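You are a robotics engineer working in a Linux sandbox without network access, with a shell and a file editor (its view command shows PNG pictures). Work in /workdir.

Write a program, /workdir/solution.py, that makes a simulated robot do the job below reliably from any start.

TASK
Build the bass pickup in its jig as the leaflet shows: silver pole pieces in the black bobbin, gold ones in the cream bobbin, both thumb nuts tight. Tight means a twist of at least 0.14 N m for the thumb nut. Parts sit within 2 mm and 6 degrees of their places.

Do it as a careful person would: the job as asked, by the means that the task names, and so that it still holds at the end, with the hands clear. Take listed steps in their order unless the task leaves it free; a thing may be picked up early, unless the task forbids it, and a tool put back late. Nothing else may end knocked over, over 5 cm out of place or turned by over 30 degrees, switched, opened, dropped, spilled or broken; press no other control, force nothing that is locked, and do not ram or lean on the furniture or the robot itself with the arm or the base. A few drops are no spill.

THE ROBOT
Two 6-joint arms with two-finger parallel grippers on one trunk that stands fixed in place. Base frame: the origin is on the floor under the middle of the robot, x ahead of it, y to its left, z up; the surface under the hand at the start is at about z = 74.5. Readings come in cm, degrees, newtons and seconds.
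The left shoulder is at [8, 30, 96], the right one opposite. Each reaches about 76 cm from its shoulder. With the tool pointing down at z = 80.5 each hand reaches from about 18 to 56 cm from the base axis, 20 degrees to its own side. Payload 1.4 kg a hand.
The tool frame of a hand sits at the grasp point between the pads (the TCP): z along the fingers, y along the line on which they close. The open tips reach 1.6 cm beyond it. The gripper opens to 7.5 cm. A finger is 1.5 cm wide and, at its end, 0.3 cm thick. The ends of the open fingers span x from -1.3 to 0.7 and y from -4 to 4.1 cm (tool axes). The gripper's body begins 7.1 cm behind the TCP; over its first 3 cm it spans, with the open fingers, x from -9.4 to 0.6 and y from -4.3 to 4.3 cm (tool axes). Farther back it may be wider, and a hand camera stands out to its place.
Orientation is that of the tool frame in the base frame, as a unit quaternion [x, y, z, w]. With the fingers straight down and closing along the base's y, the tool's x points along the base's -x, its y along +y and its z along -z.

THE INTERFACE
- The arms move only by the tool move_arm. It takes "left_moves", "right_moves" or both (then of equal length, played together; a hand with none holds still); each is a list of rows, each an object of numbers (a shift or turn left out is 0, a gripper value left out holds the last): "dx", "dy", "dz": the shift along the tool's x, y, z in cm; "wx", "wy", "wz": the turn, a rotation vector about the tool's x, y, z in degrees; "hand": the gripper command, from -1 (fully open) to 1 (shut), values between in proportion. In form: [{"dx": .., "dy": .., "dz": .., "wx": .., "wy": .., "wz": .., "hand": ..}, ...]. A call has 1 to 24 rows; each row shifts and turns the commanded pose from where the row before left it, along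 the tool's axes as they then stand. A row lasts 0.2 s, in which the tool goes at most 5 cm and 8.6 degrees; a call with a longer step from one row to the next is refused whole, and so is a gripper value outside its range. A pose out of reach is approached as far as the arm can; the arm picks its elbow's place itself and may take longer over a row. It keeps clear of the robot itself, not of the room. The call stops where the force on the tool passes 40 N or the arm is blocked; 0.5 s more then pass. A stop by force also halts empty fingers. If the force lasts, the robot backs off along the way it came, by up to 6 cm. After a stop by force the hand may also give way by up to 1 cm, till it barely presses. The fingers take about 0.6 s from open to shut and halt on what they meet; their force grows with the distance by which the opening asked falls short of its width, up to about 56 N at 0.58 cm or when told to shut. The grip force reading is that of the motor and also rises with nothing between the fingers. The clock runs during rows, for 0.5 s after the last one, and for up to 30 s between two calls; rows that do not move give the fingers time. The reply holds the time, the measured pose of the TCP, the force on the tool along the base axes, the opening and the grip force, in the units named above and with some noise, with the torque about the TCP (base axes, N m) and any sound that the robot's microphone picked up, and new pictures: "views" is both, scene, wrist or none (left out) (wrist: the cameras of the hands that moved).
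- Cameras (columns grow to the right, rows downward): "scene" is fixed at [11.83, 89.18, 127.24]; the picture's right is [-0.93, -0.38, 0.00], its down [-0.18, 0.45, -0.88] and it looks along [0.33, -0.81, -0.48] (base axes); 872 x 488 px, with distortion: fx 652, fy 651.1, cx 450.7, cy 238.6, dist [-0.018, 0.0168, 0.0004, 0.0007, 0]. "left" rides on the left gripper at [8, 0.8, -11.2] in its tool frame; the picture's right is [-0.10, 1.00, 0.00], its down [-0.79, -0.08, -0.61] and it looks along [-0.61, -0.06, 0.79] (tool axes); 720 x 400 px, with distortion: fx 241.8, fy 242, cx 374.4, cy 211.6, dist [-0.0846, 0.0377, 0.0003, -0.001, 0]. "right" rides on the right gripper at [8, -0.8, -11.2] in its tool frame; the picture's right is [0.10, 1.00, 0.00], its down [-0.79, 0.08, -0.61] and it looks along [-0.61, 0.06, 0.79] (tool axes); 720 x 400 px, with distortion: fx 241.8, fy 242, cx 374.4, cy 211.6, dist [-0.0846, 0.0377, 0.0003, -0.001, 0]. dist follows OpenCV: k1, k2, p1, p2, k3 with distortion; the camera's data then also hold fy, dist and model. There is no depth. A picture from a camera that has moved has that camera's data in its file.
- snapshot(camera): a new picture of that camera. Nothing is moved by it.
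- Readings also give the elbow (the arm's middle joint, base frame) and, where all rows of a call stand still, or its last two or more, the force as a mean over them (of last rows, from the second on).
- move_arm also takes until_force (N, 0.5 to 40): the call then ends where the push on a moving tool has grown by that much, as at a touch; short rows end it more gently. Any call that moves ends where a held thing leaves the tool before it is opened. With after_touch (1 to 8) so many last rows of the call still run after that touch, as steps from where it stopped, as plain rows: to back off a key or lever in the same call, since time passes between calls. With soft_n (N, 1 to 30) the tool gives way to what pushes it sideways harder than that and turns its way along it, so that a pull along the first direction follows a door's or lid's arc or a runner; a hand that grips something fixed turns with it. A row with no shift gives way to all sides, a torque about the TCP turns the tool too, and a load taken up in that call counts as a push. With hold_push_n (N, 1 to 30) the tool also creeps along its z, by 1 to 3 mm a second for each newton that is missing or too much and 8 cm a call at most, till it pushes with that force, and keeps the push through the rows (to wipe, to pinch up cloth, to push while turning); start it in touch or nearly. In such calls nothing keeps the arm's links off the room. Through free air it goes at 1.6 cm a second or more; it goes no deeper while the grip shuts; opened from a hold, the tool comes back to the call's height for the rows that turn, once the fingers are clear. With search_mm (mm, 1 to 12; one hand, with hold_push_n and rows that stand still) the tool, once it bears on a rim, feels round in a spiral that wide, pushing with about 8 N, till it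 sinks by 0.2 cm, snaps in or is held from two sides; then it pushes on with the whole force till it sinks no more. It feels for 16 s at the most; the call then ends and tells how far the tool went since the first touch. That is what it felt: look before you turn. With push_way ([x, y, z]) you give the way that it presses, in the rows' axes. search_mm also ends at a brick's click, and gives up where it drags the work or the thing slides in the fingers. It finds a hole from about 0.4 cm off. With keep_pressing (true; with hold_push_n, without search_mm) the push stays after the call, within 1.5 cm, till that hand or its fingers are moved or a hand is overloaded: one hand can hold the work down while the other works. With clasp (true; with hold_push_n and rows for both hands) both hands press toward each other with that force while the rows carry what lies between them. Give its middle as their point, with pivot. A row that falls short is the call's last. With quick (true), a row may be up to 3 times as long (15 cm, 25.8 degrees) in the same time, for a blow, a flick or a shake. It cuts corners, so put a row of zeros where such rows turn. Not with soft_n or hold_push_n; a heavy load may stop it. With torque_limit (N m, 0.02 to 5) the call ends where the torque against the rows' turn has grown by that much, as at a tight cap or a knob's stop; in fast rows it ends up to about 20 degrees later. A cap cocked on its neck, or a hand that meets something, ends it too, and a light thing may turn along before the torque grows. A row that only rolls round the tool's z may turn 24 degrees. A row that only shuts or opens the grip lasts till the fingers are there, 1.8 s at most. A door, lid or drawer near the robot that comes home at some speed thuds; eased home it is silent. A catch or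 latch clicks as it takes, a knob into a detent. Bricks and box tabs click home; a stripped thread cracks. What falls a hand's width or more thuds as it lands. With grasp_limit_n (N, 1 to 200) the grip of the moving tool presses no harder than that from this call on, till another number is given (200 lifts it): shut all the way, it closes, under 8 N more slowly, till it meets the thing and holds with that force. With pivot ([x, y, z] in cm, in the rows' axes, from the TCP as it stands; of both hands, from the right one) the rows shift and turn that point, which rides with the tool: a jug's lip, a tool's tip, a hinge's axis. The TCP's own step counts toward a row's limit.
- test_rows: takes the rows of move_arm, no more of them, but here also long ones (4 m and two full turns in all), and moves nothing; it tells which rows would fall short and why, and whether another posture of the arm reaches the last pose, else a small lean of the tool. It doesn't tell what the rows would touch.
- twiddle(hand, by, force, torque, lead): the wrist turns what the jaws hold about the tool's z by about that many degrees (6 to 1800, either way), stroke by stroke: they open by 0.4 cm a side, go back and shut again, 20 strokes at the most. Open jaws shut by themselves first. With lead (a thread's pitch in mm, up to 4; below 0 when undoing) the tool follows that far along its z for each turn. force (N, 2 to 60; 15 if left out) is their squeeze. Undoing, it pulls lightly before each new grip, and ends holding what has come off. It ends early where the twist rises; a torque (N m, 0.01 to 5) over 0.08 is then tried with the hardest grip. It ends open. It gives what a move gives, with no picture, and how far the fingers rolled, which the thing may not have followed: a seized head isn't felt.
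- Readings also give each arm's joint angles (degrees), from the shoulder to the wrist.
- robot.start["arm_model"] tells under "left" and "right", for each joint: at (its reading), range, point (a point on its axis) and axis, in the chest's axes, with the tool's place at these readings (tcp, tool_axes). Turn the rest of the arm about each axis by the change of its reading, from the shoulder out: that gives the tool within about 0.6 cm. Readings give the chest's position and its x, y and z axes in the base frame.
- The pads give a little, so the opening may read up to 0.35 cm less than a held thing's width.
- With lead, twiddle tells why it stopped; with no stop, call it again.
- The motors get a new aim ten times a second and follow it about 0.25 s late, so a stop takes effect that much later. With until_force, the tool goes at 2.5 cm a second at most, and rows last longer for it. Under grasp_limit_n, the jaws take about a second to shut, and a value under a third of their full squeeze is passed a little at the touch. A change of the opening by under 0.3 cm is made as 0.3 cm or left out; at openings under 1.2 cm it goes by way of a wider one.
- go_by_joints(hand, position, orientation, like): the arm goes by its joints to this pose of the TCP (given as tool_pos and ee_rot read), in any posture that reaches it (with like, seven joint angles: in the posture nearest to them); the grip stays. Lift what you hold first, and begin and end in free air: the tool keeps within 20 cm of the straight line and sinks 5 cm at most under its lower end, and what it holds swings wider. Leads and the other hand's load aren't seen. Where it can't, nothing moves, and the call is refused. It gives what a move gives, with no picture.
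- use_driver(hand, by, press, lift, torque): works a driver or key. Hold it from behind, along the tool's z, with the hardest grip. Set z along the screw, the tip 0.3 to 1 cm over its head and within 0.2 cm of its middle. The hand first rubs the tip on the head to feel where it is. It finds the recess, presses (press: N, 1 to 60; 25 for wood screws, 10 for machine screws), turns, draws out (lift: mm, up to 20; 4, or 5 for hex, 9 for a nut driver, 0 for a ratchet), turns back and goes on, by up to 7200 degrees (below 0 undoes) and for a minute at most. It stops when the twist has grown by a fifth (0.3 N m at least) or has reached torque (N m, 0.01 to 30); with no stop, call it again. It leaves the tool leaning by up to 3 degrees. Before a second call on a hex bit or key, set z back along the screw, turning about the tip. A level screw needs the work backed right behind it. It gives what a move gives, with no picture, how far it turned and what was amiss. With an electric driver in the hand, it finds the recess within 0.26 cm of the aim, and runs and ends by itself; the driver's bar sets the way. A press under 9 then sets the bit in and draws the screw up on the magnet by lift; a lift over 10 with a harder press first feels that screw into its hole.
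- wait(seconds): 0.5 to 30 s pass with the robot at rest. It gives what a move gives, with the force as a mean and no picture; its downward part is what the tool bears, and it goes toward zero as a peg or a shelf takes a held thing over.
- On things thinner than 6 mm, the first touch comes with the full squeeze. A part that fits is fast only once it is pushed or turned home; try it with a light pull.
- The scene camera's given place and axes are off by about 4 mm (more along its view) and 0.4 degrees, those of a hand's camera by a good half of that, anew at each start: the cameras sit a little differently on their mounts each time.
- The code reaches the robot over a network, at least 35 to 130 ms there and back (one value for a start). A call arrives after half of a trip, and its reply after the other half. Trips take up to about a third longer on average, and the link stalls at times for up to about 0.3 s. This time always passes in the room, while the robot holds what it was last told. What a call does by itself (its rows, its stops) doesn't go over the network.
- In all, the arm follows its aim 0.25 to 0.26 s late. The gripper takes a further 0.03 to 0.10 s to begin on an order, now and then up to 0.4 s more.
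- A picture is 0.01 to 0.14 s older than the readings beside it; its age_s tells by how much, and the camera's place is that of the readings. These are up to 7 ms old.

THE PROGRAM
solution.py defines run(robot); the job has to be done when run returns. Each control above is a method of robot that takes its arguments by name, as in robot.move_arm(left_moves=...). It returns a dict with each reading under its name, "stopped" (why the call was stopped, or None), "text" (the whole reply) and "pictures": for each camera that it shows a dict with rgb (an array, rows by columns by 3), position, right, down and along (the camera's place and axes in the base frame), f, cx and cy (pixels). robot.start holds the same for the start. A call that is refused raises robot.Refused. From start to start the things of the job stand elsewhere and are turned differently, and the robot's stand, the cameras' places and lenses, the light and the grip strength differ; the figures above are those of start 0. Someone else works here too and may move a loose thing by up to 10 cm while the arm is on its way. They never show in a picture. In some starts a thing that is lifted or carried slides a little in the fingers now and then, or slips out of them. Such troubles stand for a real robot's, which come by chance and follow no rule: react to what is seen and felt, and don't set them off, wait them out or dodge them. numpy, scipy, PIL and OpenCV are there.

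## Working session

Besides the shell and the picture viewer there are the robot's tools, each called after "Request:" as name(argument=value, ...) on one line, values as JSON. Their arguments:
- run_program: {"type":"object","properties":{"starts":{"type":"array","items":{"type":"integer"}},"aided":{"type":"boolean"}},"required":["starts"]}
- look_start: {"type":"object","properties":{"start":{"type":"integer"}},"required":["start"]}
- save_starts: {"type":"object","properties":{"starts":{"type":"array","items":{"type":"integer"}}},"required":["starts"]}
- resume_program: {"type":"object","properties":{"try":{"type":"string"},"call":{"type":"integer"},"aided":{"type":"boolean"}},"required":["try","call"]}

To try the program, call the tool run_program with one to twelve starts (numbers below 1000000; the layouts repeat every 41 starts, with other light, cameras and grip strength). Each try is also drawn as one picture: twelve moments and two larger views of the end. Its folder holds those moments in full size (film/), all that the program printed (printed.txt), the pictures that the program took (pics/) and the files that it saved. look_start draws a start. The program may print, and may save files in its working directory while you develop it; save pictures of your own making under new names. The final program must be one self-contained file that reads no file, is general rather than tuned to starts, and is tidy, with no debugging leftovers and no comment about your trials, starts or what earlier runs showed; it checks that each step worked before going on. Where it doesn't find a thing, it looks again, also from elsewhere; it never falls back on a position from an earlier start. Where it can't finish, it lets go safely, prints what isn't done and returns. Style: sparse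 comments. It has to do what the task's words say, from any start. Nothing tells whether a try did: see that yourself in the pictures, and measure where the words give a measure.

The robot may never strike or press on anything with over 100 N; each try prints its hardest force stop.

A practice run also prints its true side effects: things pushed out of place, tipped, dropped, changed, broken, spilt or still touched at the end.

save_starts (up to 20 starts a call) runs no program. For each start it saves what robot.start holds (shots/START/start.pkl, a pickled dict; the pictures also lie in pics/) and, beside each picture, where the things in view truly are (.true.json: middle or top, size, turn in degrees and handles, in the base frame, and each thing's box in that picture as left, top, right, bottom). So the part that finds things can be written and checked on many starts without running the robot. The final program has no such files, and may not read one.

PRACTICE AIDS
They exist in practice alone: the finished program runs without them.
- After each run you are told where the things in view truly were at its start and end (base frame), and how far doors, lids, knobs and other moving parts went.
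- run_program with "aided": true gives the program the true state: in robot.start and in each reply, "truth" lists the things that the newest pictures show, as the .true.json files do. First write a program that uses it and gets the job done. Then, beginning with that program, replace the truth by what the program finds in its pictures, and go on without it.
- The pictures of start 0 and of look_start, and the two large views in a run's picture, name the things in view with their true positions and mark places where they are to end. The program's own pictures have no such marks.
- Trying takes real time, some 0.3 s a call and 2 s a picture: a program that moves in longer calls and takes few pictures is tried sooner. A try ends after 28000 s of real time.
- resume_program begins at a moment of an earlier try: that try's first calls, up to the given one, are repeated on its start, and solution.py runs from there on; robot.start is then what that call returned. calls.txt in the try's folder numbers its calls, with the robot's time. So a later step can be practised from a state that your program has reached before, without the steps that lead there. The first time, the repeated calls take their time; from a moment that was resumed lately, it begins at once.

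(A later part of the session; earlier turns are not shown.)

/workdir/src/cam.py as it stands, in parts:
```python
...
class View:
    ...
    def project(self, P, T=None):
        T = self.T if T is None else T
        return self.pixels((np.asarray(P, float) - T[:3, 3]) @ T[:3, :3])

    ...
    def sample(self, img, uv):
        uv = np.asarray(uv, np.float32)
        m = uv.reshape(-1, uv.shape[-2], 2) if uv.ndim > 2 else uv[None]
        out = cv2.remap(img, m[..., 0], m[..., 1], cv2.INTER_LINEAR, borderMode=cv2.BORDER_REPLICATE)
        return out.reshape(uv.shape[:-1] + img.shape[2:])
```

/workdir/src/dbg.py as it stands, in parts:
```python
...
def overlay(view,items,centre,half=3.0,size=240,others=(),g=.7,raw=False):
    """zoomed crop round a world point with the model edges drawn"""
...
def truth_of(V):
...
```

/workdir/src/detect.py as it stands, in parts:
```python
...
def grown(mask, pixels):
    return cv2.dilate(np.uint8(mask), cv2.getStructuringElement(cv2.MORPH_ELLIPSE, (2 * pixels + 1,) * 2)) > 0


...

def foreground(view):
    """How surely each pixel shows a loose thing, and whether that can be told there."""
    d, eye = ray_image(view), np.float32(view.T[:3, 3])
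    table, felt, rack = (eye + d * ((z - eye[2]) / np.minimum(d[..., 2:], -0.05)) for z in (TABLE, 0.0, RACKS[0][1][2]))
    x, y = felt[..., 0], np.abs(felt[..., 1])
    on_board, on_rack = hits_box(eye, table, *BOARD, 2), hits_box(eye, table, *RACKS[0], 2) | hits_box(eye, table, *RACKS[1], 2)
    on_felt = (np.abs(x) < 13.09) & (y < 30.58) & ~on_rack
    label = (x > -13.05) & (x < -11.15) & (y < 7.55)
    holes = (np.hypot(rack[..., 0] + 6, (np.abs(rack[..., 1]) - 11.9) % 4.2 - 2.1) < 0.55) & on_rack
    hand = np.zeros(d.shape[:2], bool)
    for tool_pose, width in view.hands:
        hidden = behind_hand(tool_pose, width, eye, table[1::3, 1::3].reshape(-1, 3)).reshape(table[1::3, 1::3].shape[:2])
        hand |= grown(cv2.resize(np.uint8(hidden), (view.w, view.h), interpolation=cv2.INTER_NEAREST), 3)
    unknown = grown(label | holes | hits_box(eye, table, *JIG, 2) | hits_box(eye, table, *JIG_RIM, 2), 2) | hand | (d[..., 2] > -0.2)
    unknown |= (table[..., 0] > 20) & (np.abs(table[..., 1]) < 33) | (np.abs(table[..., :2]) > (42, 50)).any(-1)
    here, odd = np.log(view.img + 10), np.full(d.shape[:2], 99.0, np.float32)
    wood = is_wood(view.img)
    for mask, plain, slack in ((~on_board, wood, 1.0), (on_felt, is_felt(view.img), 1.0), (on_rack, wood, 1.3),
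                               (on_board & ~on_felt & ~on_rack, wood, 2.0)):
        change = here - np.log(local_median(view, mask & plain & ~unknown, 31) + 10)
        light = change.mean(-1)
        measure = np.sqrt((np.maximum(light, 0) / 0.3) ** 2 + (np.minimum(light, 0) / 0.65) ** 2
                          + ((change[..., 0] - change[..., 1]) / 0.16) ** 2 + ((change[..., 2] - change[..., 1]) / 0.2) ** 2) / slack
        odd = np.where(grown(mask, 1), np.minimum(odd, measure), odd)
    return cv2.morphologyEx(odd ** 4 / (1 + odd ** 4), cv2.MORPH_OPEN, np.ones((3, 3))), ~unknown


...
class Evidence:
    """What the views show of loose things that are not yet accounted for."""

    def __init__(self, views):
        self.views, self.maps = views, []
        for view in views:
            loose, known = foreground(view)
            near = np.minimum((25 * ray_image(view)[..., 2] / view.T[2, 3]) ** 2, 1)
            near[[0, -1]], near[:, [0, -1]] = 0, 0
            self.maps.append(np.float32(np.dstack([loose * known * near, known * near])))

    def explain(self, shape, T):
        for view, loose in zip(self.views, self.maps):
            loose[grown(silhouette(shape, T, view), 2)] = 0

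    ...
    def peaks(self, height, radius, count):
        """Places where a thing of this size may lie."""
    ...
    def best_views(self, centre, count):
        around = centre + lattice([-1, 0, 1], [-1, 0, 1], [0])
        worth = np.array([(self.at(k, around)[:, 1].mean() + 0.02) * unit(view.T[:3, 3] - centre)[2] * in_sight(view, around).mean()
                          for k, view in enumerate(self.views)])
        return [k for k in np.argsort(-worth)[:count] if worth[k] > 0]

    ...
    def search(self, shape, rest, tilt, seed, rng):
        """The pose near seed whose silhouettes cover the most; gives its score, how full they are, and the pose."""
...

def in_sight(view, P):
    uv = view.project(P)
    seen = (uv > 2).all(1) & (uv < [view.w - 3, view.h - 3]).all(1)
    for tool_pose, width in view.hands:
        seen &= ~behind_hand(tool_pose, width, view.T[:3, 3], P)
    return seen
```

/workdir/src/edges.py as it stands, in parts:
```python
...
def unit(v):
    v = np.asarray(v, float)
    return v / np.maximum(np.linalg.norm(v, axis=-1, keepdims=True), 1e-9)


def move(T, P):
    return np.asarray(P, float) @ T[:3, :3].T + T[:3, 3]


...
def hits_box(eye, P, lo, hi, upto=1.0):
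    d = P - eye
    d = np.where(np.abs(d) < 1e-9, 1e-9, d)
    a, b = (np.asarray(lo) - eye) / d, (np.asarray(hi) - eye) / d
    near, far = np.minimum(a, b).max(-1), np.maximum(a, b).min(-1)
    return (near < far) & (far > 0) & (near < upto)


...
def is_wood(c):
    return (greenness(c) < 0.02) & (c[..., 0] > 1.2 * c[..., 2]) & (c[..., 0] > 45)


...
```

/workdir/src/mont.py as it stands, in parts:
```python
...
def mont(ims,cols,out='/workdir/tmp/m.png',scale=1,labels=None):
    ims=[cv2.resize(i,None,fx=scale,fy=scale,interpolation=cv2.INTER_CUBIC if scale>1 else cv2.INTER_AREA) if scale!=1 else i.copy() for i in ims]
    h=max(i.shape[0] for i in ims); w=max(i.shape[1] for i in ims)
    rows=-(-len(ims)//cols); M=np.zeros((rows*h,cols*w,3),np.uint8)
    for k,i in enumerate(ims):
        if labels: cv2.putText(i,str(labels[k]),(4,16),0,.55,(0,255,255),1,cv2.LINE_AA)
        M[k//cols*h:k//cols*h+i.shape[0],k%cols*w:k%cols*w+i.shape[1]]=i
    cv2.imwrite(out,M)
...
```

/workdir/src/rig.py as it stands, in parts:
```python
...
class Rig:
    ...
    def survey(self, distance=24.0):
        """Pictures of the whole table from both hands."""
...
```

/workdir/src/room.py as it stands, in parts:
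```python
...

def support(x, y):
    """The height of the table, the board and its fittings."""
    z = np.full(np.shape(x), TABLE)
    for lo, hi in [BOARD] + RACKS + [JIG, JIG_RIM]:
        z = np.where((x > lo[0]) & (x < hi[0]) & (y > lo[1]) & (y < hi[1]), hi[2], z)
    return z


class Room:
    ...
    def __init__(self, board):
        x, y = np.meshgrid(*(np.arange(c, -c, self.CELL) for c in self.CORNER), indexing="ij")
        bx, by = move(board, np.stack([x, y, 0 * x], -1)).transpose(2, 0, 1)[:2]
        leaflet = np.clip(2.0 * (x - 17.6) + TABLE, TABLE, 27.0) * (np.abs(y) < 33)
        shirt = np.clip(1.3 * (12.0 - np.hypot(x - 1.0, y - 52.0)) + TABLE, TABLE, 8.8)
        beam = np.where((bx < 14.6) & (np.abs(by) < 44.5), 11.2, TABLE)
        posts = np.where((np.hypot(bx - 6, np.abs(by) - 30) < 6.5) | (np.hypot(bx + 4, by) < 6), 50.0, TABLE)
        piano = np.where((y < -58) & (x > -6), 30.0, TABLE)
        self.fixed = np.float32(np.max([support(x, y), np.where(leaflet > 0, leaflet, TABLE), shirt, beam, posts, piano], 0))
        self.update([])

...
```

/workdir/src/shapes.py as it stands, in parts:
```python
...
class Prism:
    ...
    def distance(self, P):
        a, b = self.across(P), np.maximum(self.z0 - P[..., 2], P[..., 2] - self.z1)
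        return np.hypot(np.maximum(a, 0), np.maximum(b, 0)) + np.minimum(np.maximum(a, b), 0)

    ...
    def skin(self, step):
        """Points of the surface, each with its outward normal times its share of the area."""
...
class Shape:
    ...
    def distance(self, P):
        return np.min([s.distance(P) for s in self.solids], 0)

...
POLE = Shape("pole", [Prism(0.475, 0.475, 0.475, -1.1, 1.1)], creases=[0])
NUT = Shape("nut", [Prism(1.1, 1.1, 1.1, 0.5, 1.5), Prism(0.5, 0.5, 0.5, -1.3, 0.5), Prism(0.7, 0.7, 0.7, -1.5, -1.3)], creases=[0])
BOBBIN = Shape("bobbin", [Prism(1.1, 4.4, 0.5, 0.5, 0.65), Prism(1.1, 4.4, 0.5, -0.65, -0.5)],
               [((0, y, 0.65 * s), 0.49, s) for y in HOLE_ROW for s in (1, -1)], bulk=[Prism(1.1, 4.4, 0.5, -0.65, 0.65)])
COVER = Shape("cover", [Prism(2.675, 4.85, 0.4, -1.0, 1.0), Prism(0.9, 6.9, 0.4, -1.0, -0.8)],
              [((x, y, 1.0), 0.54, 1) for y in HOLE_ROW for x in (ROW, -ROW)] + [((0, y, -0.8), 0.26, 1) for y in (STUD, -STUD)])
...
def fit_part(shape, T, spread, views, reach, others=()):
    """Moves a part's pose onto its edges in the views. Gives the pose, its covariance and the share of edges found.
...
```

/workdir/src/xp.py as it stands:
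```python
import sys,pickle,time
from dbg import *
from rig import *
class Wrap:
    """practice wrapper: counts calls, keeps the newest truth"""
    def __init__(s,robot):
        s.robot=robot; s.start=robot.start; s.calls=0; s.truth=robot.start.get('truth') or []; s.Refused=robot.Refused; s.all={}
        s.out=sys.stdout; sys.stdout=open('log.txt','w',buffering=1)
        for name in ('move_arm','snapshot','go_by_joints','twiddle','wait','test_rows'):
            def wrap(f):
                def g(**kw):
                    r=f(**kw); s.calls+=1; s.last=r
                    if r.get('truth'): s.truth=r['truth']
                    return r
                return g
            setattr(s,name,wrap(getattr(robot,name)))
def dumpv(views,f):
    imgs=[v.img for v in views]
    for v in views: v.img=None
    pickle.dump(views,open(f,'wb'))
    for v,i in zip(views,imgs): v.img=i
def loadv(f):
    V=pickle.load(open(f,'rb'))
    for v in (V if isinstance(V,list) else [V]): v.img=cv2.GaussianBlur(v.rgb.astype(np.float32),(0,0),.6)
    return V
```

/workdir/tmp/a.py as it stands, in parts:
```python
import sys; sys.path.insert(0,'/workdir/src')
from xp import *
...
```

Request:
run_program(starts=[8,1,29,40,21,23], aided=true)

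```text
start 8: the program ran to its end; ended at 54 s after 49 calls; force stops 0; side effects: none; picture: runs/027_start8/film.png
truly, at the start (base frame, cm): wound bobbin middle [36.6, 36.3, 76.0], turned 155.0 degrees; pole piece middle [46.3, 25.4, 76.5], turned 81.0 degrees; pole piece middle [39.2, 7.7, 76.5], turned -17.0 degrees; pole piece middle [38.5, 28.6, 76.5], turned 32.0 degrees; pole piece middle [40.1, 41.4, 76.5], turned 112.0 degrees; wound bobbin middle [58.5, 16.9, 76.0], turned 75.0 degrees; pole piece middle [33.8, -3.8, 75.0], turned 92.0 degrees; pole piece middle [37.0, -5.8, 76.5], turned -1.0 degrees; pole piece middle [39.7, -4.0, 76.5], turned 123.0 degrees; pole piece middle [41.6, 26.0, 76.5], turned -90.0 degrees; bass pickup cover middle [53.5, -5.6, 76.4], turned 66.0 degrees; thumb nut middle [40.1, 17.1, 76.4], turned -177.0 degrees; thumb nut middle [48.8, -16.1, 76.0], turned -89.0 degrees; pickup baseplate middle [49.5, 15.0, 78.2], turned -90.0 degrees; pickup kit board middle [49.5, 15.0, 76.1], turned -90.0 degrees; piano eighth octave c key middle [62.6, -47.5, 72.7], slid to -0.0 (shut 0.0, open 1.0)
truly, at the end (base frame, cm): wound bobbin middle [36.6, 36.3, 76.0], turned 155.0 degrees; pole piece middle [46.3, 25.4, 76.5], turned 81.0 degrees; pole piece middle [39.2, 7.7, 76.5], turned -17.0 degrees; pole piece middle [38.5, 28.6, 76.5], turned 32.0 degrees; pole piece middle [40.1, 41.4, 76.5], turned 112.0 degrees; wound bobbin middle [58.5, 16.9, 76.0], turned 75.0 degrees; pole piece middle [39.7, -4.0, 76.5], turned 123.0 degrees; pole piece middle [41.6, 26.0, 76.5], turned -90.0 degrees; bass pickup cover middle [53.5, -5.6, 76.4], turned 66.0 degrees; thumb nut middle [40.1, 17.1, 76.4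], turned -177.0 degrees; thumb nut middle [48.8, -16.1, 76.0], turned -89.0 degrees; pickup baseplate middle [49.5, 15.0, 78.2], turned -90.0 degrees; piano eighth octave c key middle [62.6, -47.5, 72.7], slid to -0.0 (shut 0.0, open 1.0); piano seventh octave b key middle [64.7, -46.9, 72.7], slid to -0.0 (shut 0.0, open 1.0); piano seventh octave a key middle [67.3, -45.9, 72.7], slid to -0.0 (shut 0.0, open 1.0); pickup kit board middle [49.5, 15.0, 76.1], turned -90.0 degrees
truly, parts that move: piano eighth octave c key slides from 0 (shut) to 10 (open) mm: -0 at the start, -0 to -0 on the way, -0 at the end; piano seventh octave b key slides from 0 (shut) to 10 (open) mm: -0 at the start, -0 to -0 on the way, -0 at the end; piano seventh octave a key slides from 0 (shut) to 10 (open) mm: -0 at the start, -0 to -0 on the way, -0 at the end

start 1: the program ran to its end; ended at 47 s after 42 calls; force stops 0; side effects: none; picture: runs/027_start1/film.png
truly, at the start (base frame, cm): wound bobbin middle [59.9, -2.1, 75.6], turned 50.0 degrees; pole piece middle [59.0, -28.6, 76.5], turned -74.0 degrees; pole piece middle [32.2, -31.1, 75.0], turned -140.0 degrees; pole piece middle [69.9, -6.4, 75.6], turned 68.0 degrees; pole piece middle [59.5, -11.2, 76.5], turned -99.0 degrees; wound bobbin middle [57.5, -40.0, 76.0], turned 93.0 degrees; pole piece middle [36.5, -33.4, 76.5], turned -150.0 degrees; pole piece middle [18.1, -32.4, 75.6], turned 107.0 degrees; pole piece middle [24.9, -31.0, 75.6], turned 69.0 degrees; pole piece middle [47.4, -25.6, 76.5], turned -22.0 degrees; bass pickup cover middle [46.5, -55.6, 76.4], turned 27.0 degrees; thumb nut middle [37.3, -46.5, 76.9], turned -135.0 degrees; thumb nut middle [40.9, -24.7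, 76.5], turned 84.0 degrees; pickup baseplate middle [49.1, -35.0, 78.2], turned -135.0 degrees; pickup kit board middle [49.1, -35.0, 76.1], turned -135.0 degrees; pickup leaflet middle [69.3, -55.1, 87.8], turned -135.0 degrees
truly, at the end (base frame, cm): wound bobbin middle [59.9, -2.1, 75.6], turned 50.0 degrees; pole piece middle [59.0, -28.6, 76.5], turned -74.0 degrees; pole piece middle [32.2, -31.1, 75.0], turned -140.0 degrees; pole piece middle [69.9, -6.4, 75.6], turned 68.0 degrees; pole piece middle [59.5, -11.2, 76.5], turned -99.0 degrees; wound bobbin middle [57.5, -40.0, 76.0], turned 93.0 degrees; pole piece middle [36.5, -33.4, 76.5], turned -150.0 degrees; pole piece middle [18.1, -32.4, 75.6], turned 107.0 degrees; pole piece middle [24.9, -31.0, 75.6], turned 69.0 degrees; pole piece middle [47.4, -25.6, 76.5], turned -22.0 degrees; bass pickup cover middle [46.5, -55.6, 76.4], turned 27.0 degrees; thumb nut middle [37.3, -46.5, 76.9], turned -135.0 degrees; thumb nut middle [40.9, -24.7, 76.5], turned 84.0 degrees; piano seventh octave a key middle [18.6, -90.6, 72.7], slid to -0.0 (shut 0.0, open 1.0); piano seventh octave b key middle [16.2, -89.5, 72.7], slid to -0.0 (shut 0.0, open 1.0); piano eighth octave c key middle [14.2, -88.4, 72.7], slid to -0.0 (shut 0.0, open 1.0)
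truly, parts that move: piano eighth octave c key slides from 0 (shut) to 10 (open) mm: -0 at the start, -0 to -0 on the way, -0 at the end; piano seventh octave a key slides from 0 (shut) to 10 (open) mm: -0 at the start, -0 to -0 on the way, -0 at the end; piano seventh octave b key slides from 0 (shut) to 10 (open) mm: -0 at the start, -0 to -0 on the way, -0 at the end

start 29: the program ran to its end; ended at 55 s after 48 calls; force stops 0; side effects: none; picture: runs/027_start29/film.png
truly, at the start (base frame, cm): wound bobbin middle [46.1, 8.1, 75.1], turned 24.0 degrees; pole piece middle [59.0, 28.6, 75.6], turned 162.0 degrees; pole piece middle [42.2, -17.3, 75.6], turned -63.0 degrees; pole piece middle [54.6, 30.3, 75.6], turned 48.0 degrees; pole piece middle [54.6, 4.1, 76.5], turned 154.0 degrees; wound bobbin middle [78.8, 12.7, 75.8], turned -97.0 degrees; pole piece middle [49.8, -35.9, 75.0], turned -79.0 degrees; pole piece middle [52.3, -11.3, 76.5], turned 49.0 degrees; pole piece middle [40.8, -12.6, 75.6], turned -131.0 degrees; pole piece middle [51.1, 22.8, 76.5], turned 21.0 degrees; bass pickup cover middle [76.4, -22.5, 76.4], turned -72.0 degrees; thumb nut middle [64.3, -26.7, 76.5], turned 76.0 degrees; thumb nut middle [53.9, -5.5, 76.5], turned -39.0 degrees; pickup baseplate middle [64.5, -5.0, 78.2], turned -90.0 degrees; pickup kit board middle [64.5, -5.0, 76.1], turned -90.0 degrees
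truly, at the end (base frame, cm): wound bobbin middle [46.1, 8.1, 75.1], turned 24.0 degrees; pole piece middle [59.0, 28.6, 75.6], turned 162.0 degrees; pole piece middle [42.2, -17.3, 75.6], turned -63.0 degrees; pole piece middle [54.6, 30.3, 75.6], turned 48.0 degrees; pole piece middle [54.6, 4.1, 76.5], turned 154.0 degrees; wound bobbin middle [78.8, 12.7, 75.8], turned -97.0 degrees; pole piece middle [49.8, -35.9, 75.0], turned -79.0 degrees; pole piece middle [52.3, -11.3, 76.5], turned 49.0 degrees; pole piece middle [40.8, -12.6, 75.6], turned -131.0 degrees; pole piece middle [51.1, 22.8, 76.5], turned 21.0 degrees; bass pickup cover middle [76.4, -22.5, 76.4], turned -72.0 degrees; thumb nut middle [64.3, -26.7, 76.5], turned 76.0 degrees; thumb nut middle [53.9, -5.5, 76.5], turned -39.0 degrees; pickup baseplate middle [64.5, -5.0, 78.2], turned -90.0 degrees; pickup kit board middle [64.5, -5.0, 76.1], turned -90.0 degrees; piano eighth octave c key middle [77.5, -67.5, 72.7], slid to -0.0 (shut 0.0, open 1.0)
truly, parts that move: piano eighth octave c key slides from 0 (shut) to 10 (open) mm: -0 at the start, -0 to -0 on the way, -0 at the end

start 40: the program ran to its end; ended at 55 s after 50 calls; force stops 0; side effects: none; picture: runs/027_start40/film.png
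truly, at the start (base frame, cm): wound bobbin middle [33.7, 25.4, 75.7], turned -167.0 degrees; pole piece middle [37.9, 12.3, 76.5], turned -40.0 degrees; pole piece middle [39.5, -7.9, 76.5], turned 48.0 degrees; pole piece middle [27.1, 15.3, 75.6], turned 10.0 degrees; pole piece middle [41.0, 23.6, 76.5], turned -84.0 degrees; wound bobbin middle [64.2, 22.1, 75.8], turned 110.0 degrees; pole piece middle [36.9, -21.4, 76.5], turned -121.0 degrees; pole piece middle [39.3, -18.9, 76.5], turned 74.0 degrees; pole piece middle [36.2, -12.3, 76.5], turned -60.0 degrees; pole piece middle [32.3, 42.7, 75.6], turned 6.0 degrees; bass pickup cover middle [60.5, -0.2, 76.4], turned 104.0 degrees; thumb nut middle [32.6, 0.6, 75.5], turned 63.0 degrees; thumb nut middle [46.2, -25.1, 76.5], turned 179.0 degrees; pickup baseplate middle [49.5, 5.0, 78.2], turned -90.0 degrees; pickup kit board middle [49.5, 5.0, 76.1], turned -90.0 degrees
truly, at the end (base frame, cm): wound bobbin middle [33.7, 25.4, 75.7], turned -167.0 degrees; pole piece middle [37.9, 12.3, 76.5], turned -40.0 degrees; pole piece middle [39.5, -7.9, 76.5], turned 48.0 degrees; pole piece middle [27.1, 15.3, 75.6], turned 10.0 degrees; pole piece middle [41.0, 23.6, 76.5], turned -84.0 degrees; wound bobbin middle [64.2, 22.1, 75.8], turned 110.0 degrees; pole piece middle [36.9, -21.4, 76.5], turned -121.0 degrees; pole piece middle [39.3, -18.9, 76.5], turned 74.0 degrees; pole piece middle [36.2, -12.3, 76.5], turned -60.0 degrees; pole piece middle [32.3, 42.7, 75.6], turned 6.0 degrees; bass pickup cover middle [60.5, -0.2, 76.4], turned 104.0 degrees; thumb nut middle [32.6, 0.6, 75.5], turned 63.0 degrees; thumb nut middle [46.2, -25.1, 76.5], turned 179.0 degrees; pickup baseplate middle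 [49.5, 5.0, 78.2], turned -90.0 degrees; pickup kit board middle [49.5, 5.0, 76.1], turned -90.0 degrees; piano eighth octave c key middle [62.6, -57.5, 72.7], slid to -0.0 (shut 0.0, open 1.0)
truly, parts that move: piano eighth octave c key slides from 0 (shut) to 10 (open) mm: -0 at the start, -0 to -0 on the way, -0 at the end

start 21: the program ran to its end; ended at 50 s after 46 calls; force stops 0; side effects: none; picture: runs/027_start21/film.png
truly, at the start (base frame, cm): wound bobbin middle [39.1, 14.2, 75.6], turned 86.0 degrees; pole piece middle [51.1, 35.0, 75.6], turned -42.0 degrees; pole piece middle [41.2, -7.0, 76.5], turned 92.0 degrees; pole piece middle [32.1, 21.7, 75.6], turned -121.0 degrees; pole piece middle [45.9, 11.3, 76.5], turned -116.0 degrees; wound bobbin middle [62.6, -1.3, 76.0], turned 49.0 degrees; pole piece middle [42.2, -19.8, 76.5], turned -165.0 degrees; pole piece middle [39.8, -27.9, 75.0], turned 91.0 degrees; pole piece middle [45.5, -24.4, 76.5], turned 127.0 degrees; pole piece middle [52.9, 9.0, 76.5], turned 123.0 degrees; bass pickup cover middle [62.5, -16.0, 76.4], turned -67.0 degrees; thumb nut middle [52.2, -25.0, 76.5], turned -157.0 degrees; thumb nut middle [40.2, -34.0, 75.6], turned -146.0 degrees; pickup baseplate middle [54.5, 0.0, 78.2], turned -90.0 degrees; pickup kit board middle [54.5, 0.0, 76.1], turned -90.0 degrees
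truly, at the end (base frame, cm): wound bobbin middle [39.1, 14.2, 75.6], turned 86.0 degrees; pole piece middle [51.1, 35.0, 75.6], turned -42.0 degrees; pole piece middle [41.2, -7.0, 76.5], turned 92.0 degrees; pole piece middle [32.1, 21.7, 75.6], turned -121.0 degrees; pole piece middle [45.9, 11.3, 76.5], turned -116.0 degrees; wound bobbin middle [62.6, -1.3, 76.0], turned 49.0 degrees; pole piece middle [42.2, -19.8, 76.5], turned -165.0 degrees; pole piece middle [39.8, -27.9, 75.0], turned 91.0 degrees; pole piece middle [45.5, -24.4, 76.5], turned 127.0 degrees; pole piece middle [52.9, 9.0, 76.5], turned 123.0 degrees; bass pickup cover middle [62.5, -16.0, 76.4], turned -67.0 degrees; thumb nut middle [52.2, -25.0, 76.5], turned -157.0 degrees; thumb nut middle [40.2, -34.0, 75.6], turned -146.0 degrees; pickup baseplate middle [54.5, 0.0, 78.2], turned -90.0 degrees; pickup kit board middle [54.5, 0.0, 76.1], turned -90.0 degrees; piano eighth octave c key middle [67.5, -62.5, 72.7], slid to -0.0 (shut 0.0, open 1.0)
truly, parts that move: piano eighth octave c key slides from 0 (shut) to 10 (open) mm: -0 at the start, -0 to -0 on the way, -0 at the end

start 23: the program ran to its end; ended at 53 s after 48 calls; force stops 0; side effects: none; picture: runs/027_start23/film.png
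truly, at the start (base frame, cm): wound bobbin middle [48.0, 37.0, 75.9], turned 93.0 degrees; pole piece middle [50.4, 21.7, 76.5], turned -156.0 degrees; pole piece middle [46.7, -21.2, 76.5], turned 156.0 degrees; pole piece middle [42.7, 27.3, 75.6], turned -21.0 degrees; pole piece middle [50.5, 13.0, 76.5], turned -146.0 degrees; wound bobbin middle [75.0, 8.4, 75.1], turned 87.0 degrees; pole piece middle [40.9, -2.7, 75.6], turned -8.0 degrees; pole piece middle [49.8, -3.6, 76.5], turned -85.0 degrees; pole piece middle [46.8, -16.5, 76.5], turned -73.0 degrees; pole piece middle [50.5, 9.3, 76.5], turned 17.0 degrees; bass pickup cover middle [67.1, -16.8, 76.4], turned -112.0 degrees; thumb nut middle [51.3, 0.4, 76.5], turned -127.0 degrees; thumb nut middle [58.8, -13.3, 76.5], turned -162.0 degrees; pickup baseplate middle [59.5, 5.0, 78.2], turned -90.0 degrees; pickup kit board middle [59.5, 5.0, 76.1], turned -90.0 degrees
truly, at the end (base frame, cm): wound bobbin middle [48.0, 37.0, 75.9], turned 93.0 degrees; pole piece middle [50.4, 21.7, 76.5], turned -156.0 degrees; pole piece middle [46.7, -21.2, 76.5], turned 156.0 degrees; pole piece middle [42.7, 27.3, 75.6], turned -21.0 degrees; pole piece middle [50.5, 13.0, 76.5], turned -146.0 degrees; wound bobbin middle [75.0, 8.4, 75.1], turned 87.0 degrees; pole piece middle [49.8, -3.6, 76.5], turned -85.0 degrees; pole piece middle [46.8, -16.5, 76.5], turned -73.0 degrees; pole piece middle [50.5, 9.3, 76.5], turned 17.0 degrees; bass pickup cover middle [67.1, -16.8, 76.4], turned -112.0 degrees; thumb nut middle [51.3, 0.4, 76.5], turned -127.0 degrees; thumb nut middle [58.8, -13.3, 76.5], turned -162.0 degrees; pickup baseplate middle [59.5, 5.0, 78.2], turned -90.0 degrees; pickup kit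 board middle [59.5, 5.0, 76.1], turned -90.0 degrees; piano eighth octave c key middle [72.6, -57.5, 72.7], slid to -0.0 (shut 0.0, open 1.0); piano seventh octave b key middle [74.7, -56.9, 72.7], slid to -0.0 (shut 0.0, open 1.0)
truly, parts that move: piano eighth octave c key slides from 0 (shut) to 10 (open) mm: -0 at the start, -0 to -0 on the way, -0 at the end; piano seventh octave b key slides from 0 (shut) to 10 (open) mm: -0 at the start, -0 to -0 on the way, -0 at the end
```

```bash
cd /workdir; python3 - <<'E'
s=open('src/detect.py').read()
s=s.replace("def foreground(view):","def foreground(view, board):")
s=s.replace("    here, odd = np.log","    unknown |= grown(hits_box(np.float32(move(board, eye)), np.float32(move(board, table)), *BEAM, 1.05), 4)\n    here, odd = np.log")
s=s.replace("def __init__(self, views):","def __init__(self, views, board):").replace("foreground(view)\n","foreground(view, board)\n")
a=s.index("\n\ndef in_sight")
s=s[:a]+'''
    def colour(self, shape, T):
        """Tells the two kinds of pole and bobbin apart by their median colour against the table's."""
        samples = []
        for k in self.best_views(T[:3, 3], 5):
            view = self.views[k]
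            P, N = move(T, 0.85 * shape.skin[:, :3] + 0.15 * shape.skin[:, :3] * np.abs(unit(shape.skin[:, 3:]))), unit(shape.skin[:, 3:]) @ T[:3, :3].T
            on = ((N * unit(view.T[:3, 3] - P)).sum(1) > 0.3) & in_sight(view, P) & (np.abs(shape.skin[:, 5]) > 0 if shape is BOBBIN else N[:, 2] > 0.5)
            if on.any():
                samples.append((view.sample(view.img, view.project(P[on])) + 5) / (np.median(view.img[is_wood(view.img)], 0) + 5))
        c = np.median(np.concatenate(samples), 0) if samples else np.ones(3)
        return c[2] / c[0] if shape is POLE else c[1]

    def find(self, shape, count, known):
        """The likeliest places of so many parts of this shape."""
        rng = np.random.default_rng(0)
        candidates = []
        for rest, height, radius, tilt in RESTS[shape.name]:
            for seed in self.peaks(height, radius, 2 * count + 3):
                score, full, T = self.search(shape, rest, tilt, seed, rng)
                if full > 0.4:
                    views = [self.views[k] for k in self.best_views(T[:3, 3], 6)]
                    T, _, share = fit_part(shape, T, np.diag([1 + tilt / 2, 1 + tilt / 2, 8, 0.3, 0.3, 0.12]) ** 2, views, 0.45, known)
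                    candidates.append((share + 0.25 * full, T))
        found = []
        for quality, T in sorted(candidates, key=lambda c: -c[0]):
            clash = any(overlap(shape, T, *other) for other in known + [(shape, at) for at in found])
            DEBUG.append((shape, quality, T, clash, len(found) < count))
            if quality > 0.45 and len(found) < count and not clash:
                found.append(T)
                self.explain(shape, T)
        return found


DEBUG = []
UPRIGHT, LYING = np.eye(3), rot([0, 90, 0])
# How each part may rest: its turn, the height and size of its trace, and how far it may tilt.
RESTS = {"cover": [(UPRIGHT, 1.2, 2.5, 4)], "bobbin": [(UPRIGHT, 0.9, 1.2, 10), (LYING, 1.2, 1.2, 5)],
         "nut": [(LYING, 1.1, 0.9, 15), (UPRIGHT, 2.3, 0.9, 0)], "pole": [(UPRIGHT, 2.15, 0.45, 0), (LYING, 0.5, 0.55, 5)]}


def overlap(shape, T, other, at):
    P = move(inv(at) @ T, 0.8 * shape.skin[:, :3])
    return np.min([s.distance(P) for s in other.bulk]) < -0.1
'''+s[a:]
open('src/detect.py','w').write(s)
s=open('src/room.py').read()
s=s.replace("def support(x, y):","BEAM = ((-20.0, -44.5, 70.0), (14.6, 44.5, 86.6))\n\n\ndef support(x, y):")
s=s.replace("beam = np.where((bx < 14.6) & (np.abs(by) < 44.5), 11.2, TABLE)","beam = np.where((bx < BEAM[1][0]) & (np.abs(by) < BEAM[1][1]), BEAM[1][2] - FELT_HEIGHT, TABLE)")
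open('src/room.py','w').write(s)
E
cat > tmp/det.py <<'E'
import sys; sys.path.insert(0,'/workdir/src')
from xp import *
import detect
tl=lambda T:np.degrees(np.arccos(min(T[2,2],1)))
for f in sys.argv[1:]:
    V=loadv(f'/workdir/runs/{f}/survey.pkl'); TR=truth_of(V); t=time.time(); ev=Evidence(V,V[0].board); known=[]; DEBUG.clear()
    for shape,n in ((COVER,1),(BOBBIN,2),(NUT,2),(POLE,8)):
        known+=[(shape,T) for T in ev.find(shape,n,known)]
    out=''
    for shape,c,tilt in TR:
        m=[(q,T,cl,room) for sh,q,T,cl,room in DEBUG if sh is shape and np.linalg.norm(T[:3,3]-c)<.5]
        k=[T for sh,T in known if sh is shape and np.linalg.norm(T[:3,3]-c)<.5]
        if not k: out+='\n  MISS %s %s %s %s\n'%(shape.name,c,tilt,[round(x[0],2) for x in m])
        else:
            e=k[0][:3,3]-c; out+='%s %.2f e%.0f,%.0f%s%s | '%(shape.name[0],m[0][0],np.linalg.norm(e[:2])*100,e[2]*100,' TILT%d/%d'%(tl(k[0]),tilt) if min(abs(tl(k[0])-tilt),abs(180-tl(k[0])-tilt) if shape is not NUT else 99)>5 else '',' c%.2f'%ev.colour(shape,k[0]) if shape in(POLE,BOBBIN) else '')
    fp=[(sh.name,round(q,2),T[:3,3].round(1).tolist()) for sh,q,T,cl,room in DEBUG if q>.4 and not cl and not any(s is sh and np.linalg.norm(T[:3,3]-c)<.5 for s,c,_ in TR)]
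    print(f,len(V),'views %.0fs'%(time.time()-t),out,'\n  FP',fp,flush=True)
E
ls runs | tail -6
```

```text
027_start1
027_start21
027_start23
027_start29
027_start40
027_start8
```

```bash
cd /workdir; export OMP_NUM_THREADS=1 OPENBLAS_NUM_THREADS=1; (python3 tmp/det.py 027_start1 027_start21 027_start23 > tmp/o1 2>&1 & python3 tmp/det.py 027_start29 027_start40 027_start8 > tmp/o2 2>&1; wait); cat tmp/o1 tmp/o2
```

```text
027_start1 18 views 21s b 0.66 e8,-0 c0.32 | p 0.70 e8,-10 c1.46 | 
  MISS pole [-14.71  -9.19  -0.4 ] 90 [np.float64(0.46)]
p 0.72 e10,0 c1.19 | p 0.66 e13,-5 c2.04 | b 0.95 e6,5 c1.18 | p 0.73 e7,-8 c0.46 | 
  MISS pole [-23.76 -20.08   0.2 ] 0 [np.float64(0.47)]
p 0.75 e2,6 c0.71 | p 0.74 e7,-9 c0.49 | c 0.74 e10,9 | n 0.71 e11,-2 | 
  MISS nut [-13.08   1.48   1.1 ] 90 [np.float64(0.44), np.float64(0.36)]
 
  FP [('bobbin', np.float64(0.43), [-2.7, 0.7, 3.8]), ('nut', np.float64(0.42), [-2.0, 41.2, 0.6]), ('pole', np.float64(0.51), [-13.5, 2.1, 1.2]), ('pole', np.float64(0.48), [-11.6, 0.2, 0.7])]
027_start21 20 views 23s b 0.48 e28,-18 TILT10/90 c0.43 | p 0.73 e3,-5 c1.54 | p 0.66 e3,-14 c1.57 | p 0.62 e5,-6 c1.30 | p 0.63 e2,-8 c1.71 | b 0.92 e2,7 c1.18 | p 0.77 e1,-8 c0.55 | p 0.63 e12,8 c0.58 | p 0.69 e2,-2 c0.50 | p 0.66 e4,-6 c0.73 | c 0.74 e1,6 | n 0.66 e1,10 | n 0.71 e5,-1 |  
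  FP [('pole', np.float64(0.47), [-7.9, 26.7, 0.6]), ('pole', np.float64(0.46), [-7.9, 18.2, 0.5]), ('pole', np.float64(0.46), [-8.0, 22.9, 0.7]), ('pole', np.float64(0.41), [-1.9, 40.5, -0.4])]
027_start23 21 views 22s b 0.72 e4,-1 c0.40 | p 0.65 e6,-17 c1.74 | p 0.66 e3,-10 c1.77 | 
  MISS pole [-16.8  22.3   0.2] 0 [np.float64(0.62)]
p 0.63 e4,-15 c1.67 | 
  MISS bobbin [15.5  3.4 -0.3] 0 []
p 0.63 e2,-9 c0.35 | p 0.74 e2,-13 c0.48 | p 0.72 e1,-11 c0.50 | p 0.77 e1,-15 c0.43 | c 0.68 e4,7 | n 0.67 e7,1 | n 0.58 e4,3 |  
  FP [('pole', np.float64(0.66), [13.8, 2.7, 0.1]), ('pole', np.float64(0.6), [15.0, 4.2, -0.5]), ('pole', np.float64(0.59), [14.5, 0.6, -0.4]), ('pole', np.float64(0.57), [14.9, 2.8, -0.4]), ('pole', np.float64(0.56), [15.2, 6.4, -0.5]), ('pole', np.float64(0.49), [15.9, 7.1, 0.1]), ('pole', np.float64(0.45), [-8.1, 24.8, 0.9]), ('pole', np.float64(0.44), [-8.1, 26.7, 0.9]), ('pole', np.float64(0.44), [-8.1, 26.3, 0.8]), ('pole', np.float64(0.43), [-8.0, 17.2, 0.7])]
027_start29 21 views 23s b 0.84 e7,3 c0.43 | p 0.69 e8,-8 c1.62 | p 0.57 e7,-10 c1.62 | p 0.62 e9,-1 c1.89 | p 0.59 e2,-9 c1.93 | 
  MISS bobbin [14.3 17.7  0.4] 23 []
p 0.72 e11,-15 c0.50 | p 0.84 e3,-11 c0.57 | p 0.69 e6,-14 c0.56 | p 0.64 e2,-2 c0.73 | c 0.76 e7,9 | n 0.64 e8,-5 | n 0.72 e4,-2 |  
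  FP [('bobbin', np.float64(0.5), [15.5, 17.9, 0.1]), ('nut', np.float64(0.47), [16.7, -22.3, 0.2]), ('nut', np.float64(0.41), [19.0, -9.2, 0.5]), ('pole', np.float64(0.51), [-7.9, 26.3, 0.5]), ('pole', np.float64(0.49), [-7.9, 25.0, 0.5]), ('pole', np.float64(0.47), [-7.9, 20.8, 0.5]), ('pole', np.float64(0.45), [-7.9, 17.5, 0.5]), ('pole', np.float64(0.41), [-2.2, 40.4, -0.3])]
027_start40 22 views 21s b 0.75 e3,2 c0.39 | p 0.63 e3,-14 c1.61 | p 0.65 e3,-14 c1.45 | p 0.52 e6,-6 c1.60 | p 0.70 e2,-14 c1.61 | b 0.57 e15,3 TILT24/15 c1.19 | p 0.70 e0,-8 c0.48 | p 0.70 e1,-7 c0.43 | p 0.67 e1,-9 c0.47 | p 0.74 e5,-6 c0.59 | c 0.69 e7,10 | n 0.62 e5,-8 | n 0.65 e5,4 |  
  FP [('pole', np.float64(0.49), [-35.9, 47.8, -0.4]), ('pole', np.float64(0.43), [-14.6, 20.1, -0.6])]
027_start8 21 views 23s b 0.74 e0,2 c0.36 | p 0.66 e1,-14 c1.44 | p 0.64 e1,-18 c1.60 | p 0.75 e2,-15 c1.59 | p 0.66 e0,-7 c1.55 | b 0.95 e2,8 c1.46 | p 0.60 e1,-10 c0.54 | p 0.74 e1,-12 c0.46 | p 0.78 e1,-12 c0.56 | p 0.77 e2,-15 c0.44 | c 0.78 e4,10 | n 0.66 e9,7 | n 0.63 e1,4 |  
  FP [('pole', np.float64(0.47), [18.2, 11.9, 0.4]), ('pole', np.float64(0.44), [17.9, -8.3, 0.3]), ('pole', np.float64(0.44), [17.9, -7.6, 0.3]), ('pole', np.float64(0.4), [7.6, -19.9, 0.6])]
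```

```bash
cd /workdir; cat > tmp/a.py <<'E'
import sys; sys.path.insert(0,'/workdir/src')
from xp import *
ims=[]
for s,c,h in ((1,(-13.08,1.48,1.1),3.5),(1,(-23.76,-20.08,.2),3),(1,(-14.71,-9.19,-.4),3),(23,(15.5,3.4,-.3),6.5),(29,(14.3,17.7,.4),6.5),(21,(-15.4,14.2,.2),6.5)):
    V=loadv(f'runs/027_start{s}/survey.pkl'); ev=Evidence(V,V[0].board); c=np.array(c); ks=ev.best_views(c,4)
    for k in ks:
        v=V[k]; ims.append(overlay(v,[],c,h,200,raw=True,g=.9)); rgb=v.rgb; m=ev.maps[k]; f=m[...,0]/(m[...,1]+1e-6); v.rgb=np.uint8(np.dstack([f*255,f*255,np.where(m[...,1]>0,f*255,120)])); ims.append(overlay(v,[],c,h,200,raw=True,g=1)); v.rgb=rgb
    ims+=[0*ims[0]]*(8-2*len(ks))
mont(ims,8)
E
python3 tmp/a.py
```

```text
(no output)
```

View /workdir/tmp/m.png

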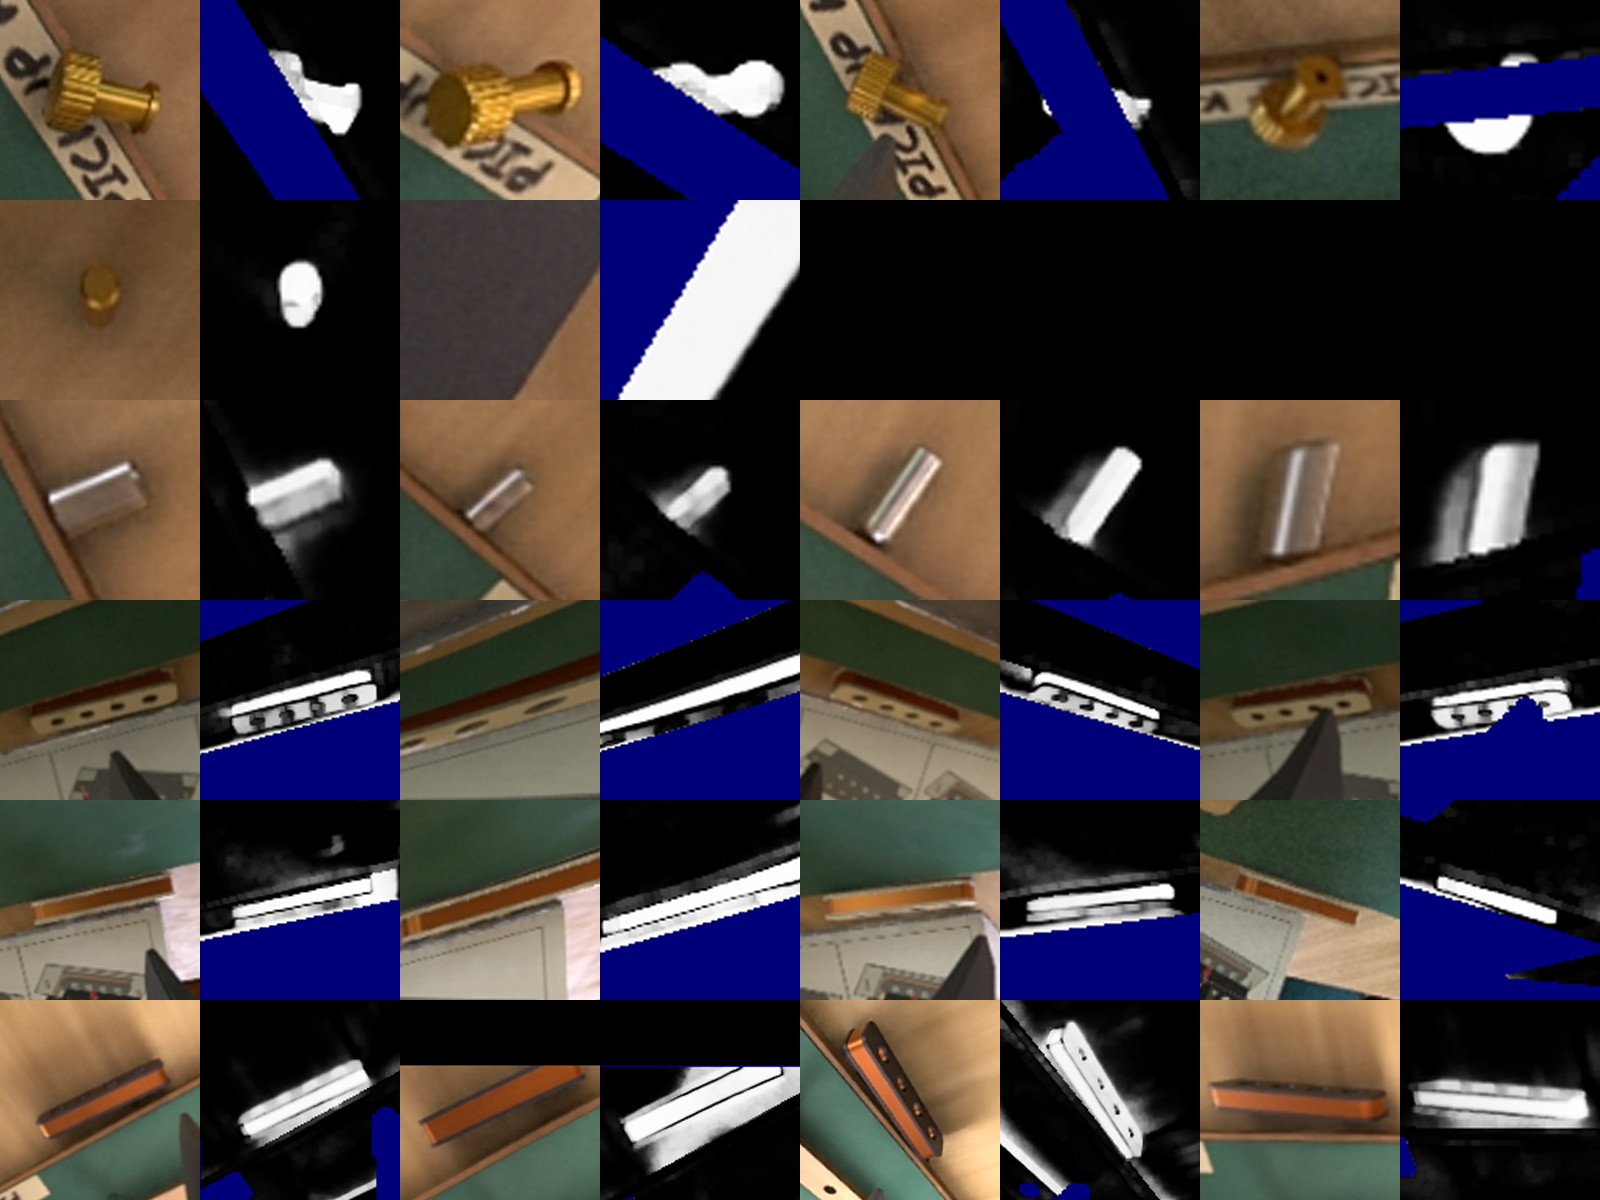

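```bash
cd /workdir; cat > tmp/a.py <<'E'
import sys; sys.path.insert(0,'/workdir/src')
from xp import *
import glob
best={}
for f in sorted(glob.glob('runs/02[67]_start*/survey.pkl')):
    V=loadv(f); TR=truth_of(V)
    for sh,c,tilt in TR:
        for v in V:
            uv=v.project(c); d=np.linalg.norm(v.T[:3,3]-c); dz=(c-v.T[:3,3])@v.T[:3,2]
            if 40<uv[0]<680 and 30<uv[1]<190 and in_sight(v,c[None])[0]:
                best.setdefault((sh.name,tilt>45),[]).append((dz,len(best.get((sh.name,tilt>45),[])),overlay(v,[],c,sh.radius*1.15,260,raw=True,g=.8) if dz<16 else None))
ims=[]
for k in sorted(best):
    L=[x[2] for x in sorted(best[k],key=lambda x:x[:2]) if x[2] is not None][:6]; ims+=L+[np.zeros((260,260,3),np.uint8)]*(6-len(L)); print(k,len(best[k]))
mont(ims,6)
E
python3 tmp/a.py
```

```text
('bobbin', False) 174
('bobbin', True) 19
('cover', False) 103
('nut', False) 11
('nut', True) 176
('pole', False) 638
('pole', True) 57
```

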